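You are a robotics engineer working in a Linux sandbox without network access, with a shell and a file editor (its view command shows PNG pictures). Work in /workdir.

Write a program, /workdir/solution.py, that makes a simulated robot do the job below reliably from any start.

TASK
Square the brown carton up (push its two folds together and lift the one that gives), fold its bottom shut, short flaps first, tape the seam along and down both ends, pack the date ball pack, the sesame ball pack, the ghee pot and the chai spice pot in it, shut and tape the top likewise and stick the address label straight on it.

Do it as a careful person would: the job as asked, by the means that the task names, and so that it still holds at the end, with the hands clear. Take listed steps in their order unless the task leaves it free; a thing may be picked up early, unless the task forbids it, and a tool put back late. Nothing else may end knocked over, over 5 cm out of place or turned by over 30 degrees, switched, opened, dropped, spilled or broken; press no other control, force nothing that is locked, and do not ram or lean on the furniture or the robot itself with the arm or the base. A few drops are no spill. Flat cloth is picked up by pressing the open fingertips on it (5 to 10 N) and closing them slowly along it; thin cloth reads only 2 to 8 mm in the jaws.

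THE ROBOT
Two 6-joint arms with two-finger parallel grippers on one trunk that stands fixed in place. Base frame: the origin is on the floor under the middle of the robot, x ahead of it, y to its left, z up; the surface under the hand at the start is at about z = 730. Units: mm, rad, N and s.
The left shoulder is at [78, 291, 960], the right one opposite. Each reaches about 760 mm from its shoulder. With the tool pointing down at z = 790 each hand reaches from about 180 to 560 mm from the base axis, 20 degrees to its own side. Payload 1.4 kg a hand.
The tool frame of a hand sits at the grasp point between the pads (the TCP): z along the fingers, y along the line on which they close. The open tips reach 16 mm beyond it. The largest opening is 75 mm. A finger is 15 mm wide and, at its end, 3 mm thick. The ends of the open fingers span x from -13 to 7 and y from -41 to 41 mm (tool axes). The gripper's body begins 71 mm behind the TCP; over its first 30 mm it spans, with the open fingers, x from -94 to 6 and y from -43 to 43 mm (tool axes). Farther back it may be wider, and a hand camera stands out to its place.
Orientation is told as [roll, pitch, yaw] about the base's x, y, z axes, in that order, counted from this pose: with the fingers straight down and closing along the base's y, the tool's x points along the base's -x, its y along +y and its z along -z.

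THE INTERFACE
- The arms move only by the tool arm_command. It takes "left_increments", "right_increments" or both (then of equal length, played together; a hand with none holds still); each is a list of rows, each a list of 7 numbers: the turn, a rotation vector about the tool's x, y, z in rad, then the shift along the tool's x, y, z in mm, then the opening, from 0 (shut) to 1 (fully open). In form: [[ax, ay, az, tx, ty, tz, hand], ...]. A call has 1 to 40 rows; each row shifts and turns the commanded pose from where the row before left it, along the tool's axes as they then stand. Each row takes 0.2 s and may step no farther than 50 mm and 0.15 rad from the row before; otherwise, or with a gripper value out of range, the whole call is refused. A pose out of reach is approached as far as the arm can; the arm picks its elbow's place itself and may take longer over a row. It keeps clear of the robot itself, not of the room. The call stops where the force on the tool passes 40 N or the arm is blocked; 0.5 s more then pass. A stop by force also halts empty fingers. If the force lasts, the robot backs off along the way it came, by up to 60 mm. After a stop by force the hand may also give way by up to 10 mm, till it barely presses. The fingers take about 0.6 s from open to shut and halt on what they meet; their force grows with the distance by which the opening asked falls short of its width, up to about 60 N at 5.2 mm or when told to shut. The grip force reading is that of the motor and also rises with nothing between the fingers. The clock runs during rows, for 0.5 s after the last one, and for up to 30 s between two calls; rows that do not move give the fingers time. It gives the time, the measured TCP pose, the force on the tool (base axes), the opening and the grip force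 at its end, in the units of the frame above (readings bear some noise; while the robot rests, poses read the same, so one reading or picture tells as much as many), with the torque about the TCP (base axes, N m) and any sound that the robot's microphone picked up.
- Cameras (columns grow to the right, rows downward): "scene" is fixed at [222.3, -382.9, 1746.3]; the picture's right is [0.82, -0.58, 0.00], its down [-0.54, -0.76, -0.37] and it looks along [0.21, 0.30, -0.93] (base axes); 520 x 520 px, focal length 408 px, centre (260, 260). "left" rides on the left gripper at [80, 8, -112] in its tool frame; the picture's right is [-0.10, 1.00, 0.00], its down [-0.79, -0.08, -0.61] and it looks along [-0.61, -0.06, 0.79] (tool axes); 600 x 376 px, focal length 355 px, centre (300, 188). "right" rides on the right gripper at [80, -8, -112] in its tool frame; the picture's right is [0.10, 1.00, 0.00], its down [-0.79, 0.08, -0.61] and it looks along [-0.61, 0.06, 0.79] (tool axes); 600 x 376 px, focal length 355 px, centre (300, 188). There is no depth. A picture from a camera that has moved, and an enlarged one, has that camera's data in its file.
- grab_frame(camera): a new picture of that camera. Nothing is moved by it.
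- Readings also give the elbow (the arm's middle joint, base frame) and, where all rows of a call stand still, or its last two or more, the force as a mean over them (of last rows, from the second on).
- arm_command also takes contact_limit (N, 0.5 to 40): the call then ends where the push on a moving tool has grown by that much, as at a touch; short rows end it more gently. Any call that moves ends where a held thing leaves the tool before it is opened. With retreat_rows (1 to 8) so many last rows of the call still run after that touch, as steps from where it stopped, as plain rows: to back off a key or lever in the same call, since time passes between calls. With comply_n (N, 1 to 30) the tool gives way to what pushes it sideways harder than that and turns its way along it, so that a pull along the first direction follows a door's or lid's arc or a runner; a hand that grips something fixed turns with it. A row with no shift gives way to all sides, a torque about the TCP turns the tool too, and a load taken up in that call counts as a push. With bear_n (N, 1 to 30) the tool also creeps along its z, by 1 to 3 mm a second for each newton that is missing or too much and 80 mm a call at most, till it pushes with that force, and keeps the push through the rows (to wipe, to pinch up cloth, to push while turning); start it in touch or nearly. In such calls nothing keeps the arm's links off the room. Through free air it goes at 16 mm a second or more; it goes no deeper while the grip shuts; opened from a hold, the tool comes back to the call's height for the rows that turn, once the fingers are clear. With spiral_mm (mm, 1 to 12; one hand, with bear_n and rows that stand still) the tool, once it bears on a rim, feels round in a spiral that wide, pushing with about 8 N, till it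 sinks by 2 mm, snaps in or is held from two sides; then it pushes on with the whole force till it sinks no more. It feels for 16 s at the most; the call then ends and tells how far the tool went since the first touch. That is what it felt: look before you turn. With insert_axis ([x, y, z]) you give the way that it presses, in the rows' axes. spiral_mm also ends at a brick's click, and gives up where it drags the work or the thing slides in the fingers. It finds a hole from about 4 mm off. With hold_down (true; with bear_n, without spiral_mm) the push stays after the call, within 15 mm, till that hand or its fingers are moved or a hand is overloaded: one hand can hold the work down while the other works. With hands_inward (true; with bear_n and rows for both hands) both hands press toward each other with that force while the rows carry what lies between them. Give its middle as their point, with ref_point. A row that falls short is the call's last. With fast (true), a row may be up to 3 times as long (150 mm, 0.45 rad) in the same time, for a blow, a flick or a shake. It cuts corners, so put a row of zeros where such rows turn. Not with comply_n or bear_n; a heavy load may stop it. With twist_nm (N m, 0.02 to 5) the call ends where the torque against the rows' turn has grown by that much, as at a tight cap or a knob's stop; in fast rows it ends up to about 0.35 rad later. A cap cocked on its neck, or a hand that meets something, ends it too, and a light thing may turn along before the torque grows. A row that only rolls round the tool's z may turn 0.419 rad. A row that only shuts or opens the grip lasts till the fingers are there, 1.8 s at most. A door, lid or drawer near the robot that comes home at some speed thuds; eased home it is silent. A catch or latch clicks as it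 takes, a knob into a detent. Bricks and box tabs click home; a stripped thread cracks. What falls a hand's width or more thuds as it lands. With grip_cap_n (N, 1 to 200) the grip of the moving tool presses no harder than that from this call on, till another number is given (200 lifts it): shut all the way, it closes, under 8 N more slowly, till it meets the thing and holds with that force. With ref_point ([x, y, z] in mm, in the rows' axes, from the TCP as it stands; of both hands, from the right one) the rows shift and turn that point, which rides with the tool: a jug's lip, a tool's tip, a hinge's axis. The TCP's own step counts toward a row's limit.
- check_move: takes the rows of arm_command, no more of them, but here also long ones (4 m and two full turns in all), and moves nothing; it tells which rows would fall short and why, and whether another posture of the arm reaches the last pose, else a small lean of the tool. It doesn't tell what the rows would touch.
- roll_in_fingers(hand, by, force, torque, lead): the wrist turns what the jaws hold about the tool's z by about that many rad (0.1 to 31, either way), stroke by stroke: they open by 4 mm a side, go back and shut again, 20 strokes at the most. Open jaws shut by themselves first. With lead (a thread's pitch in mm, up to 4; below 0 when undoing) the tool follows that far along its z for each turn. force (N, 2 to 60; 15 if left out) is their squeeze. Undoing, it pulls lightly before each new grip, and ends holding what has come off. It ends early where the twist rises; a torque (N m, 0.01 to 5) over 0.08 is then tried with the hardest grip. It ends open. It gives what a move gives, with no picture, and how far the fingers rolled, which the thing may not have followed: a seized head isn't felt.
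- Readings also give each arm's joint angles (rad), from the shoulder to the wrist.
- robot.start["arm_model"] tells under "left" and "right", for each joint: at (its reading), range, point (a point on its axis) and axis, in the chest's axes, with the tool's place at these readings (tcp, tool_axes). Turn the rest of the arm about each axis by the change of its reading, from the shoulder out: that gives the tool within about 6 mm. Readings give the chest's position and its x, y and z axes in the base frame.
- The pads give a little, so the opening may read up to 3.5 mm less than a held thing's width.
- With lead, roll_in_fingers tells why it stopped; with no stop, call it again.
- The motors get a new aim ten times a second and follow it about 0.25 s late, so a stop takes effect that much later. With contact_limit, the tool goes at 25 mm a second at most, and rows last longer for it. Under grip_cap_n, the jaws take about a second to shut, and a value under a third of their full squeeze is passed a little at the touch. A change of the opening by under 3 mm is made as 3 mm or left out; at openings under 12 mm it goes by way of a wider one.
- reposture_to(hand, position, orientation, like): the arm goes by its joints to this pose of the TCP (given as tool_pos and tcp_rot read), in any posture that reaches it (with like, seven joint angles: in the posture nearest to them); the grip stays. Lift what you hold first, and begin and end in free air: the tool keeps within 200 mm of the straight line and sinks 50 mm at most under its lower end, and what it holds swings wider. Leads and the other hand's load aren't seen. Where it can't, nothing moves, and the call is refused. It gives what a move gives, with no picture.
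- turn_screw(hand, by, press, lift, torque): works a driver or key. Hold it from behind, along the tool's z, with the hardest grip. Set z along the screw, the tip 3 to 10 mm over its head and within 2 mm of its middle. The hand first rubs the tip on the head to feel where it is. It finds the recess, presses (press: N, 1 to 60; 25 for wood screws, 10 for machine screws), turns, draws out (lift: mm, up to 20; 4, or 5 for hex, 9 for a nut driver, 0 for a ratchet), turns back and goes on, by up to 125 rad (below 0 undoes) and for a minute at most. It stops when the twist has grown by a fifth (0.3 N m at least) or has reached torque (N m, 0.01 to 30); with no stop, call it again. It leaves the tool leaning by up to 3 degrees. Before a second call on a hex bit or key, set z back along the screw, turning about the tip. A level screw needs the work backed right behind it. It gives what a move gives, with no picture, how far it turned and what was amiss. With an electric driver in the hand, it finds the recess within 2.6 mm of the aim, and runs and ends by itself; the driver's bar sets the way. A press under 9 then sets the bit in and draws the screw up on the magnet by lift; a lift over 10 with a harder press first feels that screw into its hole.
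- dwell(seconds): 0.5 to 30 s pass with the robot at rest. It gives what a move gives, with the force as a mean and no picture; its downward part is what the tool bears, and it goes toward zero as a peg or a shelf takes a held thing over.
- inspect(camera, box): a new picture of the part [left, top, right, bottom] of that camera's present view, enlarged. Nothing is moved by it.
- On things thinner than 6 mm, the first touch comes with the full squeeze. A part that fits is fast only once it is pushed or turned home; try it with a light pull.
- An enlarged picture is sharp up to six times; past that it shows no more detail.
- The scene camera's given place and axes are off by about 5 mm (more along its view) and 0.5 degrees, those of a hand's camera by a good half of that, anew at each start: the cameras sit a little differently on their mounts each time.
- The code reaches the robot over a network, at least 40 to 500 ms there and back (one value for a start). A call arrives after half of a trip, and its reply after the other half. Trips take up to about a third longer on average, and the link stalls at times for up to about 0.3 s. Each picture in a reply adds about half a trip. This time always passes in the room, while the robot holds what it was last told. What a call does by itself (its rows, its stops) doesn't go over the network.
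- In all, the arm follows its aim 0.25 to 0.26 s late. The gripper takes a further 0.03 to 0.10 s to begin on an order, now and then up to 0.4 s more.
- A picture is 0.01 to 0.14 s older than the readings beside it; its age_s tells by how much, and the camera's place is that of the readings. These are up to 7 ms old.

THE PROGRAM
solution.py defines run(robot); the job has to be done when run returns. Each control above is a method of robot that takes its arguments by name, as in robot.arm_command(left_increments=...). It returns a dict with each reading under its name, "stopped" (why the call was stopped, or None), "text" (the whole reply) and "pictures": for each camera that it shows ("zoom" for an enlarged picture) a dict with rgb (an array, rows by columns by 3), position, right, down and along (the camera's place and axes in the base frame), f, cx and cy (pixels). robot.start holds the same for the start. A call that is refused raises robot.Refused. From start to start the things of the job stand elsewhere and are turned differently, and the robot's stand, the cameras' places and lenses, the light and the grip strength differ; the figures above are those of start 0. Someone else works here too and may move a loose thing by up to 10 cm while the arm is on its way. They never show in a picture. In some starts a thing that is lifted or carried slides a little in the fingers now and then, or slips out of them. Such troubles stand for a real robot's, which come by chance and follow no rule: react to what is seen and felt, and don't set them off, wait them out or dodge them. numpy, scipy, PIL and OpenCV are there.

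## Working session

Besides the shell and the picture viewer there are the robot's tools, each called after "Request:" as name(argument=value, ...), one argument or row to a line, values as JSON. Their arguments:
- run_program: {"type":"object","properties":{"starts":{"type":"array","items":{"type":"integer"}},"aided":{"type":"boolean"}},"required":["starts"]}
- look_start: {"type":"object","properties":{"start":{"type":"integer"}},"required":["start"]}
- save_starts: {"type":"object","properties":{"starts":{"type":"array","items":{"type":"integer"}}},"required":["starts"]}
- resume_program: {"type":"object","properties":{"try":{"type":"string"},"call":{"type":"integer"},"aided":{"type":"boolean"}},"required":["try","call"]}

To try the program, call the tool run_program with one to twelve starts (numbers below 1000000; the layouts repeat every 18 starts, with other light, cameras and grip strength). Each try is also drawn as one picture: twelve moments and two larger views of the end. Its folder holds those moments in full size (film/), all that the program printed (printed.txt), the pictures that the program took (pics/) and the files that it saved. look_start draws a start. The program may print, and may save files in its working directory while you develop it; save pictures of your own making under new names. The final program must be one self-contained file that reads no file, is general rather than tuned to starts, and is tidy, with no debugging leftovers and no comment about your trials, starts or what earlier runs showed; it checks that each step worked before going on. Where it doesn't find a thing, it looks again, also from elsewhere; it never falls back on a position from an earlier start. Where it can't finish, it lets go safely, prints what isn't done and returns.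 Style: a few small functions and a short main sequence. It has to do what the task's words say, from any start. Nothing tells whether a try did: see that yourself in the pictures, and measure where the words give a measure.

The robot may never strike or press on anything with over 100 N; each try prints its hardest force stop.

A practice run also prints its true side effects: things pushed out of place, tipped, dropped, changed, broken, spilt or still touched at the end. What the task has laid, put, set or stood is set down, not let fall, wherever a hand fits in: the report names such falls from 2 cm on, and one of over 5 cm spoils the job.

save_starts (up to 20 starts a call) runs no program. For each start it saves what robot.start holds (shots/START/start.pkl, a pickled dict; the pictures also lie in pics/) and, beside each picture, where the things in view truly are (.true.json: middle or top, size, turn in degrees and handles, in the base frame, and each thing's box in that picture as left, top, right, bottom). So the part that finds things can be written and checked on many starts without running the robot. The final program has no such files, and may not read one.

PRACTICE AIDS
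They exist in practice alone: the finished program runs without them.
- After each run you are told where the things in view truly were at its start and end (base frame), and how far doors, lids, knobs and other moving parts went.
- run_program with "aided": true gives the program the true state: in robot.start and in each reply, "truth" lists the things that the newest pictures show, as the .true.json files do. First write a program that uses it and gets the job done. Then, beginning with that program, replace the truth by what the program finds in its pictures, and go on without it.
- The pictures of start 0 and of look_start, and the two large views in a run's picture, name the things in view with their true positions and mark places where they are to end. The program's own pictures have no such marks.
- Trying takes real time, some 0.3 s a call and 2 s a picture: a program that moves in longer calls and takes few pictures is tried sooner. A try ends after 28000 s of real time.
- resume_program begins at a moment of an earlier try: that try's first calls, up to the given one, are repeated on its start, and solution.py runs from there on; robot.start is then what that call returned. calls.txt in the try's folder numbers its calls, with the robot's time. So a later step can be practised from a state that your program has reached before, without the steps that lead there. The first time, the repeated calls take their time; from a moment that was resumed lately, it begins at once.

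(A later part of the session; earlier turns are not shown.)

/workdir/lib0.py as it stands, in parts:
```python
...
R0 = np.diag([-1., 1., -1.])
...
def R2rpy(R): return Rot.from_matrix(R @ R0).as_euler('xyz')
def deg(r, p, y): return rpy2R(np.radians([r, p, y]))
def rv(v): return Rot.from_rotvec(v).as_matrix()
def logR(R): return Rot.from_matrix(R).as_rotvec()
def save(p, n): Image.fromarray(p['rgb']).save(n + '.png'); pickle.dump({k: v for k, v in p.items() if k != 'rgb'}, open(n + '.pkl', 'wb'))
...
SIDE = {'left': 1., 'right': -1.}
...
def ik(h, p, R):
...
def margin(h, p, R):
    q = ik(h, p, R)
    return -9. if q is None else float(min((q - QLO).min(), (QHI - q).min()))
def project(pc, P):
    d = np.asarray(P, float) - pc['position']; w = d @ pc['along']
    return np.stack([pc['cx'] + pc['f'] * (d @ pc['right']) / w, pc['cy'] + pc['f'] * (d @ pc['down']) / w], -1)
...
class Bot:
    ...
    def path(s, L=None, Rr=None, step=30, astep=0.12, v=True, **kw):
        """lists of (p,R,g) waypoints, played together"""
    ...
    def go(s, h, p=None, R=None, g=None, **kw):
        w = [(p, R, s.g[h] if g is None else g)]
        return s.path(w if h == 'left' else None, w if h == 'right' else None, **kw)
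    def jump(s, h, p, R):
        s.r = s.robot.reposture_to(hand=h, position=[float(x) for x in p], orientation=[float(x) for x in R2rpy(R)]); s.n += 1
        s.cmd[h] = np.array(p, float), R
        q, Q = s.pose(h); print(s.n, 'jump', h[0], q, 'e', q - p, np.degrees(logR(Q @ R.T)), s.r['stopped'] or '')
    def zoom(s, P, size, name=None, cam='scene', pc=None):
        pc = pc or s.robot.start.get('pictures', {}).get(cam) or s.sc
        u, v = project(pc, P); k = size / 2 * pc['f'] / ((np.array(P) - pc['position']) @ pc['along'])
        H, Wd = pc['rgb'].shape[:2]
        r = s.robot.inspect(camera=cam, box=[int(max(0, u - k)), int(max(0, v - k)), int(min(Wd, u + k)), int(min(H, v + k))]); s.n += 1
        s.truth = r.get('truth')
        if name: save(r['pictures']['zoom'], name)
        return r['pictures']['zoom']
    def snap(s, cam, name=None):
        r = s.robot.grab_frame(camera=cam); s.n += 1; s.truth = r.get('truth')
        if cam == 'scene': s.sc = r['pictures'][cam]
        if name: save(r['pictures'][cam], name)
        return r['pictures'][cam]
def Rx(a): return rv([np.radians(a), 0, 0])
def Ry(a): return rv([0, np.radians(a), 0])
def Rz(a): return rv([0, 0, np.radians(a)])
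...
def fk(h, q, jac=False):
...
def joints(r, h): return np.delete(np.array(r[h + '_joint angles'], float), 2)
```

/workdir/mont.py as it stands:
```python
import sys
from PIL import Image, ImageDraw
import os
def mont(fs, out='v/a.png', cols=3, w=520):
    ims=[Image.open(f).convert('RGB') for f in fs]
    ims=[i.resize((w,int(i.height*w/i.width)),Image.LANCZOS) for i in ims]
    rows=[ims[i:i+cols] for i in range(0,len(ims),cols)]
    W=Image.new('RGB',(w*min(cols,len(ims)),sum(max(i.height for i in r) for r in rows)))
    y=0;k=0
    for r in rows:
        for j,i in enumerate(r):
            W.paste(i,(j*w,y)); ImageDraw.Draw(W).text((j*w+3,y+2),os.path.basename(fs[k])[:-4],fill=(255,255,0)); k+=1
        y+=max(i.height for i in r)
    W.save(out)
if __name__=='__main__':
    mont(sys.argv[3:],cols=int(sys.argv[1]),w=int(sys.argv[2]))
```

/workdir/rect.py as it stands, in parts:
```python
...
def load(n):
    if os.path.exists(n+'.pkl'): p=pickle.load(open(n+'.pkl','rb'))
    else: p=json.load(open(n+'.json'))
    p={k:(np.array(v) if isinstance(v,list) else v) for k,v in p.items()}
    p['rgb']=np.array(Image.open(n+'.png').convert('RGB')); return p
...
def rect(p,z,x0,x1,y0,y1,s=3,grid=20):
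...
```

View /workdir/v/a.png

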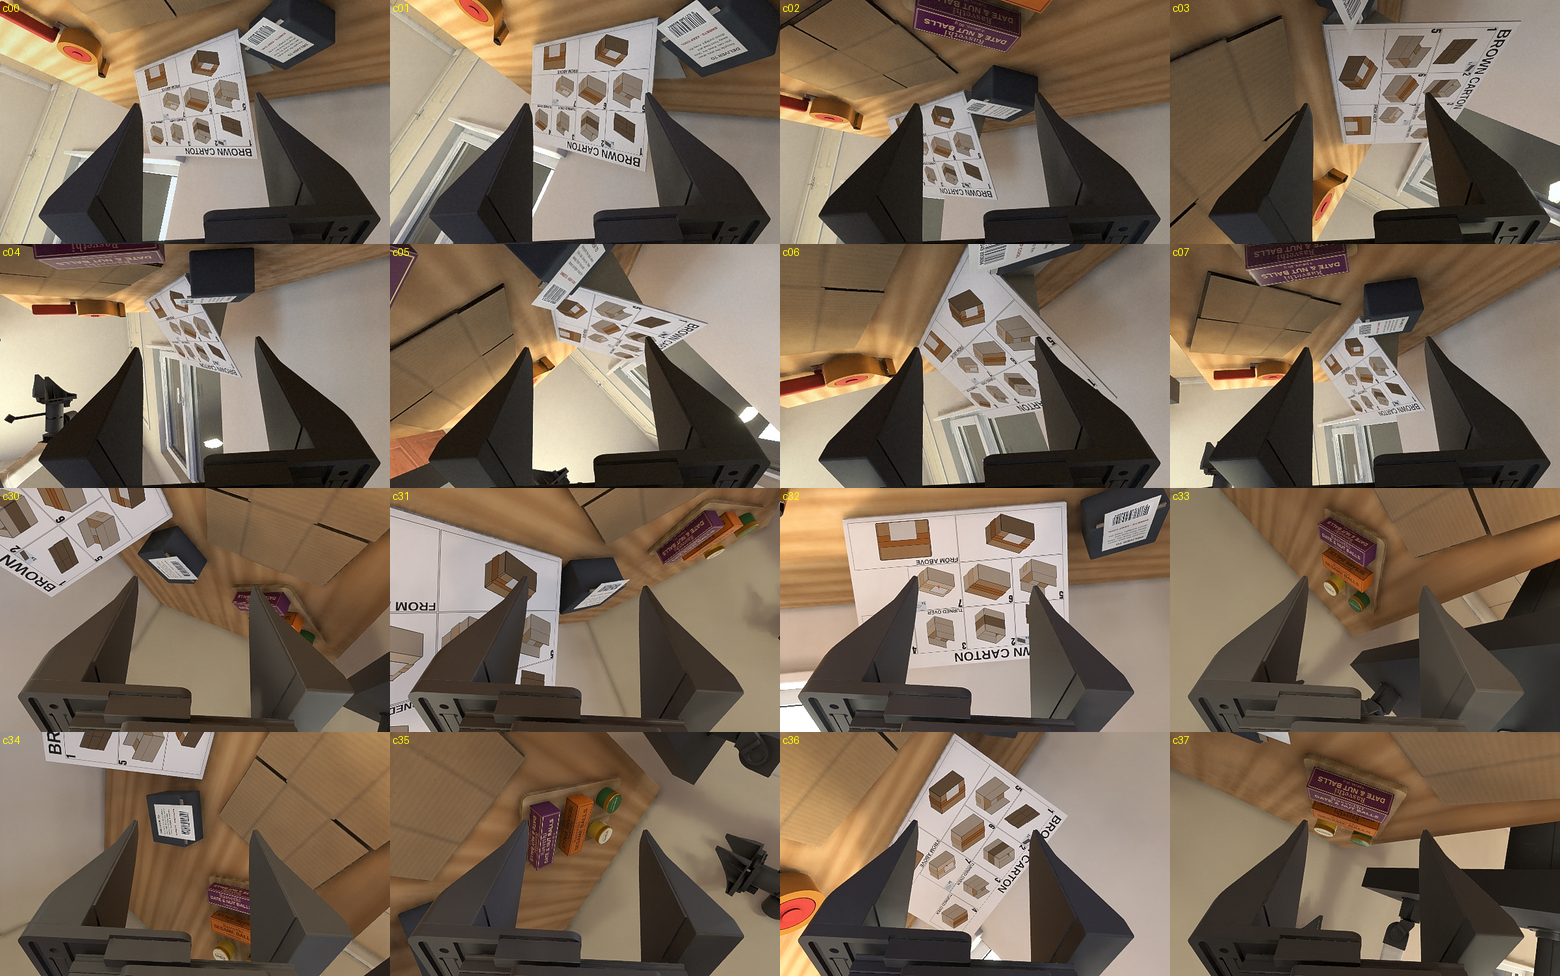

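```bash
cd /workdir
cat > cal1.py <<'E'
exec(open('/workdir/lib0.py').read())
from rect import load, rectp
import sys
d='runs/012_start8/'
s0=load(d+'s0')
Image.fromarray(s0['rgb']).save('v/a.png')
g=cv2.cvtColor(s0['rgb'],cv2.COLOR_RGB2HSV)
m=((g[...,1]<70)&(g[...,2]>120)).astype(np.uint8)
for i in (2,3,4): 
    V=pickle.load(open(d+'views.pkl','rb'))
print([t for t in V[0][4] if 'leaf' in t['name'] or 'feeder' in t['name'] or 'label' in t['name']])
E
python3 cal1.py
```

```text
[{'name': 'address label', 'centre': [612.0, 22.0, 805.0], 'size': [76.0, 114.0, 0.0], 'yaw': -66.0, 'tilt': 0, 'foot_top_z': [804.0, 806.0]}, {'name': 'label feeder', 'centre': [636.0, 32.0, 767.0], 'size': [120.0, 118.0, 75.0], 'yaw': -66.0, 'tilt': 0, 'foot_top_z': [730.0, 805.0]}]
```

View /workdir/v/a.png

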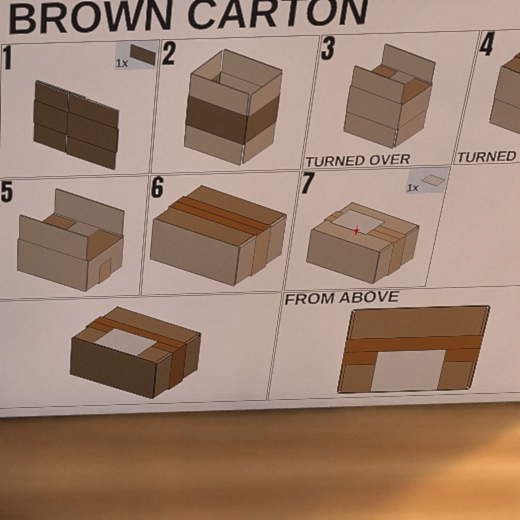

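```bash
cd /workdir; cat > cal1.py <<'E'
exec(open('/workdir/lib0.py').read())
from rect import load
d='runs/012_start8/'
s0=load(d+'s0')
O=np.array([615,-280,731.]);U=np.array([0,-1,0.]);V=np.array([np.sin(.47),0,np.cos(.47)])
us=np.arange(-330,330.);vs=np.arange(400,-100,-1.)
X,Y=np.meshgrid(us,vs);P=O+X[...,None]*U+Y[...,None]*V
def warp(p):
    uv=project(p,P).astype(np.float32); uv[(P-p['position'])@p['along']<10]=-9
    g=cv2.cvtColor(p['rgb'],cv2.COLOR_RGB2GRAY)
    return cv2.remap(g,uv[...,0]-.5,uv[...,1]-.5,cv2.INTER_CUBIC),uv
def norm(g):
    g=g.astype(np.float32); g=np.log(g+8); g=cv2.GaussianBlur(g,(0,0),1.2)-cv2.GaussianBlur(g,(0,0),5); return g
T,Tuv=warp(s0); mask=((abs(X)<200)&(Y>10)&(Y<290)&(cv2.erode((T>0).astype(np.uint8),np.ones((25,25)))>0)).astype(np.uint8)
sift=cv2.SIFT_create(); kT,dT=sift.detectAndCompute(T,mask)
pts=cv2.goodFeaturesToTrack(T,120,0.02,12,mask=mask).reshape(-1,2).astype(int); Tn=norm(T)
obs=[]
for n,h,q,cmd,truth in pickle.load(open(d+'views.pkl','rb')):
    p=load(d+n); W,uv=warp(p); k,dd=sift.detectAndCompute(W,None)
    if dd is None or len(k)<5: continue
    m=[a for a,b in cv2.BFMatcher().knnMatch(dT,dd,2) if a.distance<0.85*b.distance]
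    if len(m)<10: continue
    H,inl=cv2.findHomography(np.float32([kT[a.queryIdx].pt for a in m]),np.float32([k[a.trainIdx].pt for a in m]),cv2.RANSAC,3)
    if H is None or inl.sum()<12: continue
    uv2=cv2.warpPerspective(uv,H,T.shape[::-1],flags=cv2.INTER_LINEAR|cv2.WARP_INVERSE_MAP,borderValue=(-9,-9))
    Wn=norm(cv2.remap(cv2.cvtColor(p['rgb'],cv2.COLOR_RGB2GRAY),uv2[...,0]-.5,uv2[...,1]-.5,cv2.INTER_CUBIC))
    A=[];B=[]
    for x,y in pts:
        c=cv2.matchTemplate(Wn[y-19:y+20,x-19:x+20],Tn[y-13:y+14,x-13:x+14],cv2.TM_CCOEFF_NORMED)
        j,i=np.unravel_index(c.argmax(),c.shape)
        if c.max()<0.8 or not(0<i<12 and 0<j<12): continue
        dx=i-6+(c[j,i+1]-c[j,i-1])/(2*(2*c[j,i]-c[j,i+1]-c[j,i-1])); dy=j-6+(c[j+1,i]-c[j-1,i])/(2*(2*c[j,i]-c[j+1,i]-c[j-1,i]))
        A.append(Tuv[y,x]);B.append([cv2.getRectSubPix(np.ascontiguousarray(uv2[...,a]),(1,1),(x+dx,y+dy))[0,0] for a in (0,1)])
    if len(A)<15: continue
    A=np.array(A);B=np.array(B);H,inl=cv2.findHomography(A,B,cv2.RANSAC,1.0); inl=inl.ravel()>0
    e=cv2.perspectiveTransform(A[None],H)[0]-B
    print(n,len(A),inl.sum(),'%.2f'%np.sqrt((e[inl]**2).mean()),end='; ')
    p.pop('rgb'); obs.append((n,h,q,cmd,p,A[inl],B[inl]))
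s0.pop('rgb'); pickle.dump((s0,obs),open('obs8.pkl','wb'))
E
python3 cal1.py
cat > cal2.py <<'E'
exec(open('/workdir/lib0.py').read())
from scipy.optimize import least_squares
np.set_printoptions(precision=2)
s0,obs=pickle.load(open('obs8.pkl','rb'))
def camR(p): return np.c_[p['right'],p['down'],p['along']]
def pts(A,x):
    R=rv(x[3:6])@camR(s0); c=s0['position']+x[:3]
    r=np.c_[(A[:,0]-s0['cx'])/s0['f'],(A[:,1]-s0['cy'])/s0['f'],np.ones(len(A))]@R.T
    n=Rz(x[7])@Ry(x[8])@np.array([-np.cos(.47),0,np.sin(.47)]); O=np.array([615+x[6],-280,731])
    return c+r*(((O-c)@n)/(r@n))[:,None]
def pr(p,c,R,P):
    d=(P-c)@R; return np.c_[p['cx']+p['f']*d[:,0]/d[:,2],p['cy']+p['f']*d[:,1]/d[:,2]]
def gtorque(h,q):
    p,R,P,A=fk(h,q,True); tq=np.zeros(6)
    for k,m,c in ((1,1.2,(P[1]+P[2])/2),(2,1.,(P[2]+P[3])/2),(3,.45,(P[3]+P[4])/2),(4,.4,P[4]),(5,.7,P[4]+80*R[:,2])):
        for j in range(k+1): tq[j]+=np.cross(c-P[j],[0,0,-9.81e-3*m])@A[j]
    return tq
def model(x,mode,o):
    n,h,q,cmd,p,A,B=o; y=x[9:33] if h=='left' else x[33:57]
    t,R=fk(h,q); mc=R.T@(p['position']-t); mR=R.T@camR(p)
    g=gtorque(h,q)
    t,R=fk(h,q+np.radians(y[:6]+(mode>0)*y[12:18]*g+(mode>1)*y[18:24]*np.tanh(g/0.1)))
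    return t+R@(mc+y[6:9]),R@rv(np.radians(y[9:12]))@mR,t,R
for mode in (0,1,2):
    def res(x):
        r=[]
        for o in obs:
            c,R,_,_=model(x,mode,o); r.append((pr(o[4],c,R,pts(o[5],x))-o[6]).ravel()/np.sqrt(len(o[5])/8))
        sg=np.r_[[6]*3,[.01]*3,30,5,5,np.tile(np.r_[[3]*6,[3]*3,[.4]*3,[1]*6,[1]*6],2)]
        return np.r_[np.concatenate(r),0.5*x/sg]
    s=least_squares(res,np.zeros(57),x_scale='jac'); x=s.x
    print('\nmode',mode,'scene',x[:3],np.degrees(x[3:6]),x[6:9])
    for y in (x[9:33],x[33:]): print(' off',y[:6],'mount',y[6:12],'\n flex',y[12:18],'bl',y[18:])
    E=[]
    for o in obs:
        c,R,t,Rt=model(x,mode,o); P=pts(o[5],x)
        f=least_squares(lambda z:(pr(o[4],c+z[:3],rv(np.radians(z[3:]))@R,P)-o[6]).ravel(),np.zeros(6)).x
        t0,Rr=fk(o[1],o[2]); E.append(np.r_[np.sqrt(((pr(o[4],c,R,P)-o[6])**2).mean()),f,t-t0,np.degrees(logR(Rt@Rr.T))])
    E=np.array(E); print('rms',np.sqrt((E**2).mean(0)))
print(E[::2])
E
python3 cal2.py
```

```text
c00 109 109 0.08; c01 109 109 0.09; c02 79 78 0.08; c03 93 93 0.10; c04 85 85 0.17; c05 88 87 0.13; c06 91 91 0.11; c07 98 98 0.10; c08 28 28 0.13; c09 79 79 0.11; c10 108 108 0.09; c11 97 97 0.10; c12 96 96 0.11; c13 57 57 0.11; c14 87 87 0.15; c15 82 82 0.09; c16 110 109 0.09; c17 106 105 0.08; c18 110 110 0.08; c19 106 106 0.10; c20 64 64 0.12; c21 107 107 0.08; c22 107 107 0.09; c25 92 92 0.14; c26 66 65 0.13; c27 85 85 0.16; c28 61 61 0.16; c30 35 35 0.16; c31 15 14 0.25; c32 94 94 0.14; c36 101 101 0.10; c38 55 55 0.14; c39 24 24 0.18; c40 97 97 0.16; c41 93 92 0.10; 
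mode 0 scene [ 20.51 -12.35  17.97] [ 0.79  1.61 -0.15] [-18.19  -0.02   4.44]
 off [-0.24  1.66 -0.27  4.   -1.35  1.64] mount [ 3.68 -2.61 -0.87 -0.2  -0.27  0.18] 
 flex [-0.  0.  0. -0. -0. -0.] bl [-0. -0.  0. -0.  0.  0.]
 off [-0.97  1.58 -0.61  3.85 -1.72 -0.35] mount [-1.62  0.51 -4.01  0.06  0.36  0.01] 
 flex [0. 0. 0. 0. 0. 0.] bl [0. 0. 0. 0. 0. 0.]
rms [ 0.79  3.25  4.5   4.23  0.41  0.33  0.5  11.43  4.87 14.5   1.95  5.43  0.59]

mode 1 scene [ 17.11 -13.62  10.63] [ 0.87  1.5  -0.09] [-17.26   0.31   4.51]
 off [-0.17  0.63 -0.33  3.72 -1.29  1.51] mount [ 2.14 -3.38  2.87 -0.3  -0.16  0.12] 
 flex [-0.    0.06  0.09  0.87  1.11 -0.  ] bl [ 0. -0. -0. -0.  0. -0.]
 off [-0.79  1.19  0.33  4.08 -1.74 -0.44] mount [ 0.23 -2.41  0.53 -0.2   0.05  0.08] 
 flex [ 0.   -0.02 -0.09  0.04  1.78  0.  ] bl [0. 0. 0. 0. 0. 0.]
rms [ 0.65  2.61  3.14  2.52  0.22  0.25  0.37 14.45  5.71 14.55  1.87  5.61  0.61]

mode 2 scene [ 16.95 -11.84   8.77] [ 0.79  1.47 -0.01] [-17.12   0.39   4.5 ]
 off [-0.27  0.21 -0.05  3.31 -1.35  1.55] mount [ 1.99 -3.42  3.74 -0.3  -0.15  0.13] 
 flex [ 0.    0.07  0.08  0.94  1.09 -0.  ] bl [ 0.    0.02 -0.01  0.4   0.09  0.  ]
 off [-0.63  1.09  0.32  3.4  -1.69 -0.35] mount [ 0.02 -1.12  0.68 -0.06  0.05  0.05] 
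 flex [ 0.   -0.   -0.09  0.    1.17 -0.  ] bl [0.   0.12 0.04 0.64 0.12 0.  ]
rms [ 0.63  2.68  3.48  2.2   0.21  0.24  0.4  15.03  6.06 14.48  1.86  5.62  0.7 ]
[[  0.97   3.5   -0.2    1.37   0.13   0.15   0.02 -17.21   5.9  -12.84   1.19   6.2    0.86]
 [  0.23   3.33   0.79   2.52   0.06   0.21  -0.25 -20.65  -1.35  -9.94  -1.25   6.05   1.01]
 [  0.37   3.15   2.38   3.21   0.07   0.37  -0.25 -16.61  -6.03  -7.05  -3.05   5.77   0.88]
 [  0.48   3.84   1.38   1.6    0.05   0.16  -0.49 -17.96   8.06 -23.42   1.56   6.52   0.42]
 [  0.79   3.4    2.48   0.89   0.17   0.13  -0.28 -14.89  10.91 -14.16   2.06   4.74   0.53]
 [  0.6    3.28  -0.26   1.01   0.08   0.21  -0.31 -17.96   6.27 -14.82   1.18   6.3    0.74]
 [  0.53   5.94  -0.28   4.78   0.35   0.37  -0.42 -15.23  -5.76 -14.1   -3.36   5.72   0.79]
 [  0.49   5.14   1.31   3.82   0.28   0.26  -0.54 -18.06  -1.5  -15.92  -1.79   6.73   0.73]
 [  0.57   2.88  -2.29   0.29   0.08   0.14   0.16 -14.01   8.51 -14.91   2.41   5.71   0.6 ]
 [  0.5    1.93  -0.71  -0.09   0.07   0.03  -0.23 -15.4    5.32 -13.84   1.19   6.72   0.77]
 [  0.85  -0.04  -0.97  -2.28   0.11  -0.28   0.18 -14.86   8.89 -18.42   1.95   5.7    0.45]
 [  0.28  -0.91  -1.2   -2.05   0.04  -0.26   0.06 -12.33   2.03 -12.78   1.07   5.15   0.79]
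 [  0.85  -0.4   -2.28   0.01  -0.03  -0.08   0.1  -13.63   2.59 -11.85   1.65   4.76   0.36]
 [  0.52  -1.02  -8.56  -0.83   0.49  -0.17   0.74 -11.3  -10.2  -11.42  -2.69   4.76   0.47]
 [  0.37  -0.1   -1.6   -0.65   0.12  -0.12   0.21 -14.07   0.96  -4.18   1.97   4.24  -0.38]
 [  0.35  -2.49  -7.19  -2.43   0.24  -0.37   0.77  -9.9   -2.04 -16.29  -0.94   5.02   0.89]
 [  0.68  -1.76   1.34  -1.    -0.01  -0.13  -0.12 -10.23  -6.02 -13.69  -1.89   5.08   0.65]
 [  0.58  -1.    -4.14  -3.98   0.04  -0.46   0.6  -12.38   0.29 -14.06   0.46   5.05   0.78]]
```

```bash
cd /workdir; cat > exp.py <<'E'
def run(robot):
    b = Bot(robot); rng = np.random.default_rng(2); k = 0; out = []
    b.path([([230, 380, 1000], deg(0, -10, 0), 1)], [([200, -560, 1000], deg(0, -10, -30), 1)], v=False)
    b.snap('scene', 'scene'); T = {t['name']: t for t in b.truth}
    pickle.dump(T, open('truth.pkl', 'wb'))
    C = {n: np.array(T[m]['centre']) for n, m in (('leaf', 'carton leaflet'), ('label', 'address label'), ('board', 'order board'), ('gun', 'red tape gun'))}
    for n, s in (('leaf', 520), ('label', 200), ('board', 320), ('gun', 340)): b.zoom(C[n] + (n == 'board') * 40 * ez, s, n)
    for h in ('left', 'right'):
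        if h == 'right': b.jump('left', [230, 380, 1000], deg(0, -10, 0))
        n = 0
        while n < 36:
            p = np.array([rng.uniform(250, 560), SIDE[h] * rng.uniform(-120, 330), rng.uniform(850, 1080)])
            pit = (rng.uniform(-15, 12), rng.uniform(-45, -15), rng.uniform(-75, -45))[n % 3]
            R = Rz(np.degrees(np.arctan2(p[1] - 300 * SIDE[h], p[0] - 60))) @ Rx(rng.uniform(-45, 45)) @ Ry(pit) @ R0 @ Rz(rng.uniform(-100, 100))
            if margin(h, p, R) < 0.08 or (p[0] > 500 and p[1] < -20) or (p - 200 * R[:, 2])[1] > 400: continue
            c = p + R @ [80, 0, -112]
            if c[2] < 850: continue
            def vis(P):
                d = R.T @ (P - c); return abs(d[1]) < 0.5 * np.linalg.norm(d) and 15 < np.degrees(np.arctan2(-d[0], d[2])) < 40
            if not (vis(C['leaf'] - [40, 0, 30]) or (vis(C['label']) and vis(C['board'] + 40 * ez))): continue
            try: robot.reposture_to(hand=h, position=p.tolist(), orientation=R2rpy(R).tolist())
            except robot.Refused as e: continue
            b.cmd[h] = p, R
            b.go(h, v=False)
            pc = b.snap(h, f'c{k:02d}'); out.append((f'c{k:02d}', h, joints(b.r, h), b.cmd[h], b.r)); k += 1; n += 1
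    pickle.dump(out, open('views.pkl', 'wb'))
E
cat lib0.py exp.py > solution.py
```

```text
(no output)
```

Request:
run_program(
  starts=[8,3],
  aided=true,
)

```text
start 8: the program crashed; ended at 4 s after 2 calls; force stops 0; side effects: none; picture: runs/013_start8/film.png
truly, at the start (base frame, mm): brown carton middle [397.0, -88.0, 732.0], turned -104.0 degrees; date ball pack middle [422.0, 142.0, 761.0], turned -153.0 degrees; brown carton inside top [354.0, -77.0, 808.0], turned -104.0 degrees; sesame ball pack middle [383.0, 217.0, 761.0], turned -153.0 degrees; ghee pot middle [380.0, 322.0, 763.0], turned -153.0 degrees; chai spice pot middle [300.0, 281.0, 761.0], turned -153.0 degrees; address label middle [612.0, 22.0, 805.0], turned -66.0 degrees; order board middle [376.0, 231.0, 736.0], turned -153.0 degrees; brown carton front bottom flap middle [311.0, -66.0, 732.0], turned to 0.0 degrees (shut 90.0, open 0.0); brown carton left bottom flap middle [323.0, -33.0, 738.0], turned to 0.0 degrees (shut 90.0, open 0.0); brown carton left wall middle [405.0, -54.0, 738.0], turned to 2.0 degrees (shut 90.0, open 0.0); brown carton back bottom flap middle [273.0, -211.0, 741.0], turned to 0.0 degrees (shut 90.0, open 0.0); brown carton back wall middle [360.0, -233.0, 741.0], turned to 178.0 degrees (shut 90.0, open 0.0); brown carton left top flap middle [488.0, -75.0, 738.0], turned to 0.0 degrees (shut 90.0, open 0.0); brown carton front top flap middle [483.0, -110.0, 732.0], turned to 0.0 degrees (shut 90.0, open 0.0); brown carton back top flap middle [446.0, -255.0, 741.0], turned to 0.0 degrees (shut 90.0, open 0.0)
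truly, at the end (base frame, mm): brown carton middle [397.0, -88.0, 732.0], turned -104.0 degrees; date ball pack middle [422.0, 142.0, 761.0], turned -153.0 degrees; brown carton inside top [354.0, -77.0, 808.0], turned -104.0 degrees; sesame ball pack middle [383.0, 217.0, 761.0], turned -153.0 degrees; ghee pot middle [380.0, 322.0, 763.0], turned -153.0 degrees; chai spice pot middle [300.0, 281.0, 761.0], turned -153.0 degrees; address label middle [612.0, 22.0, 805.0], turned -66.0 degrees; red tape gun middle [395.0, -492.0, 759.0], turned 0.0 degrees; order board middle [376.0, 231.0, 736.0], turned -153.0 degrees; brown carton right wall middle [351.0, -267.0, 734.0], turned to 2.0 degrees (shut 90.0, open 0.0); brown carton back bottom flap middle [273.0, -211.0, 741.0], turned to 0.0 degrees (shut 90.0, open 0.0); brown carton right top flap middle [433.0, -288.0, 734.0], turned to -0.0 degrees (shut 90.0, open 0.0); brown carton back wall middle [360.0, -233.0, 741.0], turned to 178.0 degrees (shut 90.0, open 0.0)
truly, parts that move: brown carton front bottom flap turns from 90 (shut) to 0 (open) degrees: 0 at the start, 0 to 0 on the way, 0 at the end; brown carton left bottom flap turns from 90 (shut) to 0 (open) degrees: 0 at the start, 0 to 0 on the way, 0 at the end; brown carton left wall turns from 90 (shut) to 0 (open) degrees: 2 at the start, 2 to 2 on the way, 2 at the end; brown carton back bottom flap turns from 90 (shut) to 0 (open) degrees: 0 at the start, 0 to 0 on the way, 0 at the end; brown carton back wall turns from 90 (shut) to 0 (open) degrees: 178 at the start, 178 to 178 on the way, 178 at the end; brown carton left top flap turns from 90 (shut) to 0 (open) degrees: 0 at the start, 0 to 0 on the way, 0 at the end; brown carton front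 top flap turns from 90 (shut) to 0 (open) degrees: 0 at the start, 0 to 0 on the way, 0 at the end; brown carton back top flap turns from 90 (shut) to 0 (open) degrees: 0 at the start, 0 to 0 on the way, 0 at the end
Traceback (most recent call last):
  File "solution.py", line 144, in run
    C = {n: np.array(T[m]['centre']) for n, m in (('leaf', 'carton leaflet'), ('label', 'address label'), ('board', 'order board'), ('gun', 'red tape gun'))}
                     ~^^^
KeyError: 'carton leaflet'

start 3: the program crashed; ended at 4 s after 2 calls; force stops 0; side effects: none; picture: runs/013_start3/film.png
truly, at the start (base frame, mm): brown carton middle [362.0, -220.0, 732.0], turned -112.0 degrees; date ball pack middle [320.0, 30.0, 761.0], turned -167.0 degrees; sesame ball pack middle [301.0, 113.0, 761.0], turned -167.0 degrees; ghee pot middle [324.0, 216.0, 763.0], turned -167.0 degrees; chai spice pot middle [236.0, 196.0, 761.0], turned -167.0 degrees; address label middle [545.0, -45.0, 805.0], turned -102.0 degrees; brown carton left wall middle [375.0, -188.0, 738.0], turned to 2.0 degrees (shut 90.0, open 0.0); brown carton left top flap middle [454.0, -219.0, 738.0], turned to 0.0 degrees (shut 90.0, open 0.0); order board middle [297.0, 128.0, 736.0], turned -167.0 degrees; brown carton front top flap middle [445.0, -253.0, 732.0], turned to 0.0 degrees (shut 90.0, open 0.0); brown carton left bottom flap middle [297.0, -156.0, 738.0], turned to 0.0 degrees (shut 90.0, open 0.0); brown carton front bottom flap middle [280.0, -187.0, 732.0], turned to 0.0 degrees (shut 90.0, open 0.0); brown carton back wall middle [306.0, -359.0, 741.0], turned to 178.0 degrees (shut 90.0, open 0.0); brown carton back top flap middle [389.0, -393.0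, 741.0], turned to 0.0 degrees (shut 90.0, open 0.0); brown carton back bottom flap middle [224.0, -326.0, 741.0], turned to 0.0 degrees (shut 90.0, open 0.0); label feeder middle [570.0, -51.0, 767.0], turned -102.0 degrees
truly, at the end (base frame, mm): brown carton middle [362.0, -220.0, 732.0], turned -112.0 degrees; date ball pack middle [320.0, 30.0, 761.0], turned -167.0 degrees; brown carton inside top [321.0, -204.0, 808.0], turned -112.0 degrees; sesame ball pack middle [301.0, 113.0, 761.0], turned -167.0 degrees; ghee pot middle [324.0, 216.0, 763.0], turned -167.0 degrees; chai spice pot middle [236.0, 196.0, 761.0], turned -167.0 degrees; address label middle [545.0, -45.0, 805.0], turned -102.0 degrees; red tape gun middle [366.0, -558.0, 759.0], turned -18.0 degrees; brown carton right wall middle [293.0, -392.0, 734.0], turned to 2.0 degrees (shut 90.0, open 0.0); brown carton back wall middle [306.0, -359.0, 741.0], turned to 178.0 degrees (shut 90.0, open 0.0); brown carton right top flap middle [372.0, -424.0, 734.0], turned to -0.0 degrees (shut 90.0, open 0.0); brown carton back bottom flap middle [224.0, -326.0, 741.0], turned to 0.0 degrees (shut 90.0, open 0.0); brown carton back top flap middle [389.0, -393.0, 741.0], turned to 0.0 degrees (shut 90.0, open 0.0); order board middle [297.0, 128.0, 736.0], turned -167.0 degrees
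truly, parts that move: brown carton left wall turns from 90 (shut) to 0 (open) degrees: 2 at the start, 2 to 2 on the way, 2 at the end; brown carton left top flap turns from 90 (shut) to 0 (open) degrees: 0 at the start, 0 to 0 on the way, 0 at the end; brown carton front top flap turns from 90 (shut) to 0 (open) degrees: 0 at the start, 0 to 0 on the way, 0 at the end; brown carton left bottom flap turns from 90 (shut) to 0 (open) degrees: 0 at the start, 0 to 0 on the way, 0 at the end; brown carton front bottom flap turns from 90 (shut) to 0 (open) degrees: 0 at the start, 0 to 0 on the way, 0 at the end; brown carton back wall turns from 90 (shut) to 0 (open) degrees: 178 at the start, 178 to 178 on the way, 178 at the end; brown carton back top flap turns from 90 (shut) to 0 (open) degrees: 0 at the start, 0 to 0 on the way, 0 at the end; brown carton back bottom flap turns from 90 (shut) to 0 (open) degrees: 0 at the start, 0 to 0 on the way, 0 at the end
Traceback (most recent call last):
  File "solution.py", line 144, in run
    C = {n: np.array(T[m]['centre']) for n, m in (('leaf', 'carton leaflet'), ('label', 'address label'), ('board', 'order board'), ('gun', 'red tape gun'))}
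                     ~^^^
KeyError: 'carton leaflet'
```

```bash
cd /workdir; python3 - <<'E'
s=open('exp.py').read()
a=s.index("    C = {n:"); b=s.index("\n",a)
s=s[:a]+"    C = dict(leaf=np.array([700, -280, 863.]), label=np.array([612, 22, 805.]), board=np.array([376, 231, 736.]), gun=np.array([395, -492, 759.]))"+s[b:]
s=s.replace("('leaf', 520)","('leaf', 560)")
open('exp.py','w').write(s)
E
cat lib0.py exp.py > solution.py
```

```text
(no output)
```

Request:
run_program(
  starts=[8],
)

```text
start 8: the program crashed; ended at 4 s after 2 calls; force stops 0; side effects: none; picture: runs/014_start8/film.png
truly, at the start (base frame, mm): brown carton middle [397.0, -88.0, 732.0], turned -104.0 degrees; date ball pack middle [422.0, 142.0, 761.0], turned -153.0 degrees; brown carton inside top [354.0, -77.0, 808.0], turned -104.0 degrees; sesame ball pack middle [383.0, 217.0, 761.0], turned -153.0 degrees; ghee pot middle [380.0, 322.0, 763.0], turned -153.0 degrees; chai spice pot middle [300.0, 281.0, 761.0], turned -153.0 degrees; address label middle [612.0, 22.0, 805.0], turned -66.0 degrees; order board middle [376.0, 231.0, 736.0], turned -153.0 degrees; brown carton front bottom flap middle [311.0, -66.0, 732.0], turned to 0.0 degrees (shut 90.0, open 0.0); brown carton left bottom flap middle [323.0, -33.0, 738.0], turned to 0.0 degrees (shut 90.0, open 0.0); brown carton left wall middle [405.0, -54.0, 738.0], turned to 2.0 degrees (shut 90.0, open 0.0); brown carton back bottom flap middle [273.0, -211.0, 741.0], turned to 0.0 degrees (shut 90.0, open 0.0); brown carton back wall middle [360.0, -233.0, 741.0], turned to 178.0 degrees (shut 90.0, open 0.0); brown carton left top flap middle [488.0, -75.0, 738.0], turned to 0.0 degrees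 (shut 90.0, open 0.0); brown carton front top flap middle [483.0, -110.0, 732.0], turned to 0.0 degrees (shut 90.0, open 0.0); brown carton back top flap middle [446.0, -255.0, 741.0], turned to 0.0 degrees (shut 90.0, open 0.0)
truly, at the end (base frame, mm): brown carton middle [397.0, -88.0, 732.0], turned -104.0 degrees; date ball pack middle [422.0, 142.0, 761.0], turned -153.0 degrees; brown carton inside top [354.0, -77.0, 808.0], turned -104.0 degrees; sesame ball pack middle [383.0, 217.0, 761.0], turned -153.0 degrees; ghee pot middle [380.0, 322.0, 763.0], turned -153.0 degrees; chai spice pot middle [300.0, 281.0, 761.0], turned -153.0 degrees; address label middle [612.0, 22.0, 805.0], turned -66.0 degrees; red tape gun middle [395.0, -492.0, 759.0], turned 0.0 degrees; order board middle [376.0, 231.0, 736.0], turned -153.0 degrees; brown carton right wall middle [351.0, -267.0, 734.0], turned to 2.0 degrees (shut 90.0, open 0.0); brown carton back bottom flap middle [273.0, -211.0, 741.0], turned to 0.0 degrees (shut 90.0, open 0.0); brown carton right top flap middle [433.0, -288.0, 734.0], turned to -0.0 degrees (shut 90.0, open 0.0); brown carton back wall middle [360.0, -233.0, 741.0], turned to 178.0 degrees (shut 90.0, open 0.0)
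truly, parts that move: brown carton front bottom flap turns from 90 (shut) to 0 (open) degrees: 0 at the start, 0 to 0 on the way, 0 at the end; brown carton left bottom flap turns from 90 (shut) to 0 (open) degrees: 0 at the start, 0 to 0 on the way, 0 at the end; brown carton left wall turns from 90 (shut) to 0 (open) degrees: 2 at the start, 2 to 2 on the way, 2 at the end; brown carton back bottom flap turns from 90 (shut) to 0 (open) degrees: 0 at the start, 0 to 0 on the way, 0 at the end; brown carton back wall turns from 90 (shut) to 0 (open) degrees: 178 at the start, 178 to 178 on the way, 178 at the end; brown carton left top flap turns from 90 (shut) to 0 (open) degrees: 0 at the start, 0 to 0 on the way, 0 at the end; brown carton front top flap turns from 90 (shut) to 0 (open) degrees: 0 at the start, 0 to 0 on the way, 0 at the end; brown carton back top flap turns from 90 (shut) to 0 (open) degrees: 0 at the start, 0 to 0 on the way, 0 at the end
Traceback (most recent call last):
  File "solution.py", line 142, in run
    b.snap('scene', 'scene'); T = {t['name']: t for t in b.truth}
                                                         ^^^^^^^
TypeError: 'NoneType' object is not iterable
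```

Request:
run_program(
  starts=[8],
  aided=true,
)

```text
start 8: the program ran to its end; ended at 205 s after 223 calls; force stops 0; side effects: none; picture: runs/015_start8/film.png
truly, at the start (base frame, mm): brown carton middle [397.0, -88.0, 732.0], turned -104.0 degrees; date ball pack middle [422.0, 142.0, 761.0], turned -153.0 degrees; brown carton inside top [354.0, -77.0, 808.0], turned -104.0 degrees; sesame ball pack middle [383.0, 217.0, 761.0], turned -153.0 degrees; ghee pot middle [380.0, 322.0, 763.0], turned -153.0 degrees; chai spice pot middle [300.0, 281.0, 761.0], turned -153.0 degrees; address label middle [612.0, 22.0, 805.0], turned -66.0 degrees; order board middle [376.0, 231.0, 736.0], turned -153.0 degrees; brown carton front bottom flap middle [311.0, -66.0, 732.0], turned to 0.0 degrees (shut 90.0, open 0.0); brown carton left bottom flap middle [323.0, -33.0, 738.0], turned to 0.0 degrees (shut 90.0, open 0.0); brown carton left wall middle [405.0, -54.0, 738.0], turned to 2.0 degrees (shut 90.0, open 0.0); brown carton back bottom flap middle [273.0, -211.0, 741.0], turned to 0.0 degrees (shut 90.0, open 0.0); brown carton back wall middle [360.0, -233.0, 741.0], turned to 178.0 degrees (shut 90.0, open 0.0); brown carton left top flap middle [488.0, -75.0, 738.0], turned to 0.0 degrees (shut 90.0, open 0.0); brown carton front top flap middle [483.0, -110.0, 732.0], turned to 0.0 degrees (shut 90.0, open 0.0); brown carton back top flap middle [446.0, -255.0, 741.0], turned to 0.0 degrees (shut 90.0, open 0.0)
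truly, at the end (base frame, mm): date ball pack middle [422.0, 142.0, 761.0], turned -153.0 degrees; brown carton inside top [354.0, -77.0, 808.0], turned -104.0 degrees; sesame ball pack middle [383.0, 217.0, 761.0], turned -153.0 degrees; ghee pot middle [380.0, 322.0, 763.0], turned -153.0 degrees; chai spice pot middle [300.0, 281.0, 761.0], turned -153.0 degrees; address label middle [612.0, 22.0, 805.0], turned -66.0 degrees; brown carton back wall middle [360.0, -233.0, 741.0], turned to 178.0 degrees (shut 90.0, open 0.0); brown carton back bottom flap middle [273.0, -211.0, 741.0], turned to 0.0 degrees (shut 90.0, open 0.0); brown carton back top flap middle [446.0, -255.0, 741.0], turned to 0.0 degrees (shut 90.0, open 0.0); brown carton front bottom flap middle [311.0, -66.0, 732.0], turned to 0.0 degrees (shut 90.0, open 0.0); brown carton front top flap middle [483.0, -110.0, 732.0], turned to 0.0 degrees (shut 90.0, open 0.0); brown carton left wall middle [405.0, -54.0, 738.0], turned to 2.0 degrees (shut 90.0, open 0.0); brown carton left bottom flap middle [323.0, -33.0, 738.0], turned to 0.0 degrees (shut 90.0, open 0.0); brown carton left top flap middle [488.0, -75.0, 738.0], turned to 0.0 degrees (shut 90.0, open 0.0); red tape gun middle [395.0, -492.0, 759.0], turned 0.0 degrees; order board middle [376.0, 231.0, 736.0], turned -153.0 degrees
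truly, parts that move: brown carton front bottom flap turns from 90 (shut) to 0 (open) degrees: 0 at the start, 0 to 0 on the way, 0 at the end; brown carton left bottom flap turns from 90 (shut) to 0 (open) degrees: 0 at the start, 0 to 0 on the way, 0 at the end; brown carton left wall turns from 90 (shut) to 0 (open) degrees: 2 at the start, 2 to 2 on the way, 2 at the end; brown carton back bottom flap turns from 90 (shut) to 0 (open) degrees: 0 at the start, 0 to 0 on the way, 0 at the end; brown carton back wall turns from 90 (shut) to 0 (open) degrees: 178 at the start, 178 to 178 on the way, 178 at the end; brown carton left top flap turns from 90 (shut) to 0 (open) degrees: 0 at the start, 0 to 0 on the way, 0 at the end; brown carton front top flap turns from 90 (shut) to 0 (open) degrees: 0 at the start, 0 to 0 on the way, 0 at the end; brown carton back top flap turns from 90 (shut) to 0 (open) degrees: 0 at the start, 0 to 0 on the way, 0 at the end
79 jump l [229.9 379.5 998.3] e [-0.1 -0.5 -1.7] [-0.2  0.2 -0.4]
```

```bash
cd /workdir; cat > cal1.py <<'E'
exec(open('/workdir/lib0.py').read())
from rect import load
d='runs/015_start8/'
def norm(g):
    g=g.astype(np.float32); g=np.log(g+8); g=cv2.GaussianBlur(g,(0,0),1.2)-cv2.GaussianBlur(g,(0,0),5); return g
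sift=cv2.SIFT_create()
views=[(v,load(d+v[0])) for v in pickle.load(open(d+'views.pkl','rb'))]
obs=[];refs={}
def plane(name,ref,O,U,V,hu,hv,s):
    s0=load(d+ref); us=np.arange(-hu-110,hu+110.,1/s);vs=np.arange(hv+110,-hv-110,-1./s)
    X,Y=np.meshgrid(us,vs);P=O+X[...,None]*U+Y[...,None]*V
    def warp(p):
        uv=project(p,P).astype(np.float32); uv[(P-p['position'])@p['along']<10]=-9
        g=cv2.cvtColor(p['rgb'],cv2.COLOR_RGB2GRAY)
        return cv2.remap(g,uv[...,0]-.5,uv[...,1]-.5,cv2.INTER_CUBIC),uv
    T,Tuv=warp(s0); mask=((abs(X)<hu)&(abs(Y)<hv)&(cv2.erode((T>0).astype(np.uint8),np.ones((25,25)))>0)).astype(np.uint8)
    Image.fromarray(T*(mask+1)//2 if 0 else (T*(0.5+0.5*mask)).astype(np.uint8)).save(f'v/T{name}.png')
    kT,dT=sift.detectAndCompute(T,mask)
    pts=cv2.goodFeaturesToTrack(T,100,0.02,12,mask=mask).reshape(-1,2).astype(int); Tn=norm(T); cnt=0
    for (n,h,q,cmd,r),p in views:
        W,uv=warp(p); k,dd=sift.detectAndCompute(W,None)
        if dd is None or len(k)<5: continue
        m=[a for a,b in cv2.BFMatcher().knnMatch(dT,dd,2) if a.distance<0.85*b.distance]
        if len(m)<8: continue
        H,inl=cv2.findHomography(np.float32([kT[a.queryIdx].pt for a in m]),np.float32([k[a.trainIdx].pt for a in m]),cv2.RANSAC,3)
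        if H is None or inl.sum()<8: continue
        uv2=cv2.warpPerspective(uv,H,T.shape[::-1],flags=cv2.INTER_LINEAR|cv2.WARP_INVERSE_MAP,borderValue=(-9,-9))
        Wn=norm(cv2.remap(cv2.cvtColor(p['rgb'],cv2.COLOR_RGB2GRAY),uv2[...,0]-.5,uv2[...,1]-.5,cv2.INTER_CUBIC))
        A=[];B=[]
        for x,y in pts:
            c=cv2.matchTemplate(Wn[y-19:y+20,x-19:x+20],Tn[y-13:y+14,x-13:x+14],cv2.TM_CCOEFF_NORMED)
            j,i=np.unravel_index(c.argmax(),c.shape)
            if c.max()<0.8 or not(0<i<12 and 0<j<12): continue
            dx=i-6+(c[j,i+1]-c[j,i-1])/(2*(2*c[j,i]-c[j,i+1]-c[j,i-1])); dy=j-6+(c[j+1,i]-c[j-1,i])/(2*(2*c[j,i]-c[j+1,i]-c[j-1,i]))
            A.append(Tuv[y,x]);B.append([cv2.getRectSubPix(np.ascontiguousarray(uv2[...,a]),(1,1),(x+dx,y+dy))[0,0] for a in (0,1)])
        if len(A)<12: continue
        A=np.array(A);B=np.array(B);H,inl=cv2.findHomography(A,B,cv2.RANSAC,1.0); inl=inl.ravel()>0
        if inl.sum()<12: continue
        cnt+=1; obs.append((n,h,q,cmd,{a:b for a,b in p.items() if a!='rgb'},A[inl],B[inl],name))
    s0.pop('rgb'); refs[name]=s0; print(name,cnt)
X,Y=np.eye(3)[:2]
plane('leaf','leaf',np.array([690,-280,863.]),-Y,np.array([.5,0,.866]),195,138,1)
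plane('label','label',np.array([606,22,805.]),Rz(-66)@X,Rz(-66)@Y,32,50,2)
plane('date','board',np.array([416,142,780.]),Rz(-153)@X,Rz(-153)@Y,60,14,2)
plane('ses','board',np.array([377,217,780.]),Rz(-153)@X,Rz(-153)@Y,60,14,2)
pickle.dump((refs,obs),open('obs8.pkl','wb'))
E
python3 cal1.py; python3 mont.py 4 390 v/Tleaf.png v/Tlabel.png v/Tdate.png v/Tses.png
```

```text
leaf 61
label 29
date 17
ses 9
```

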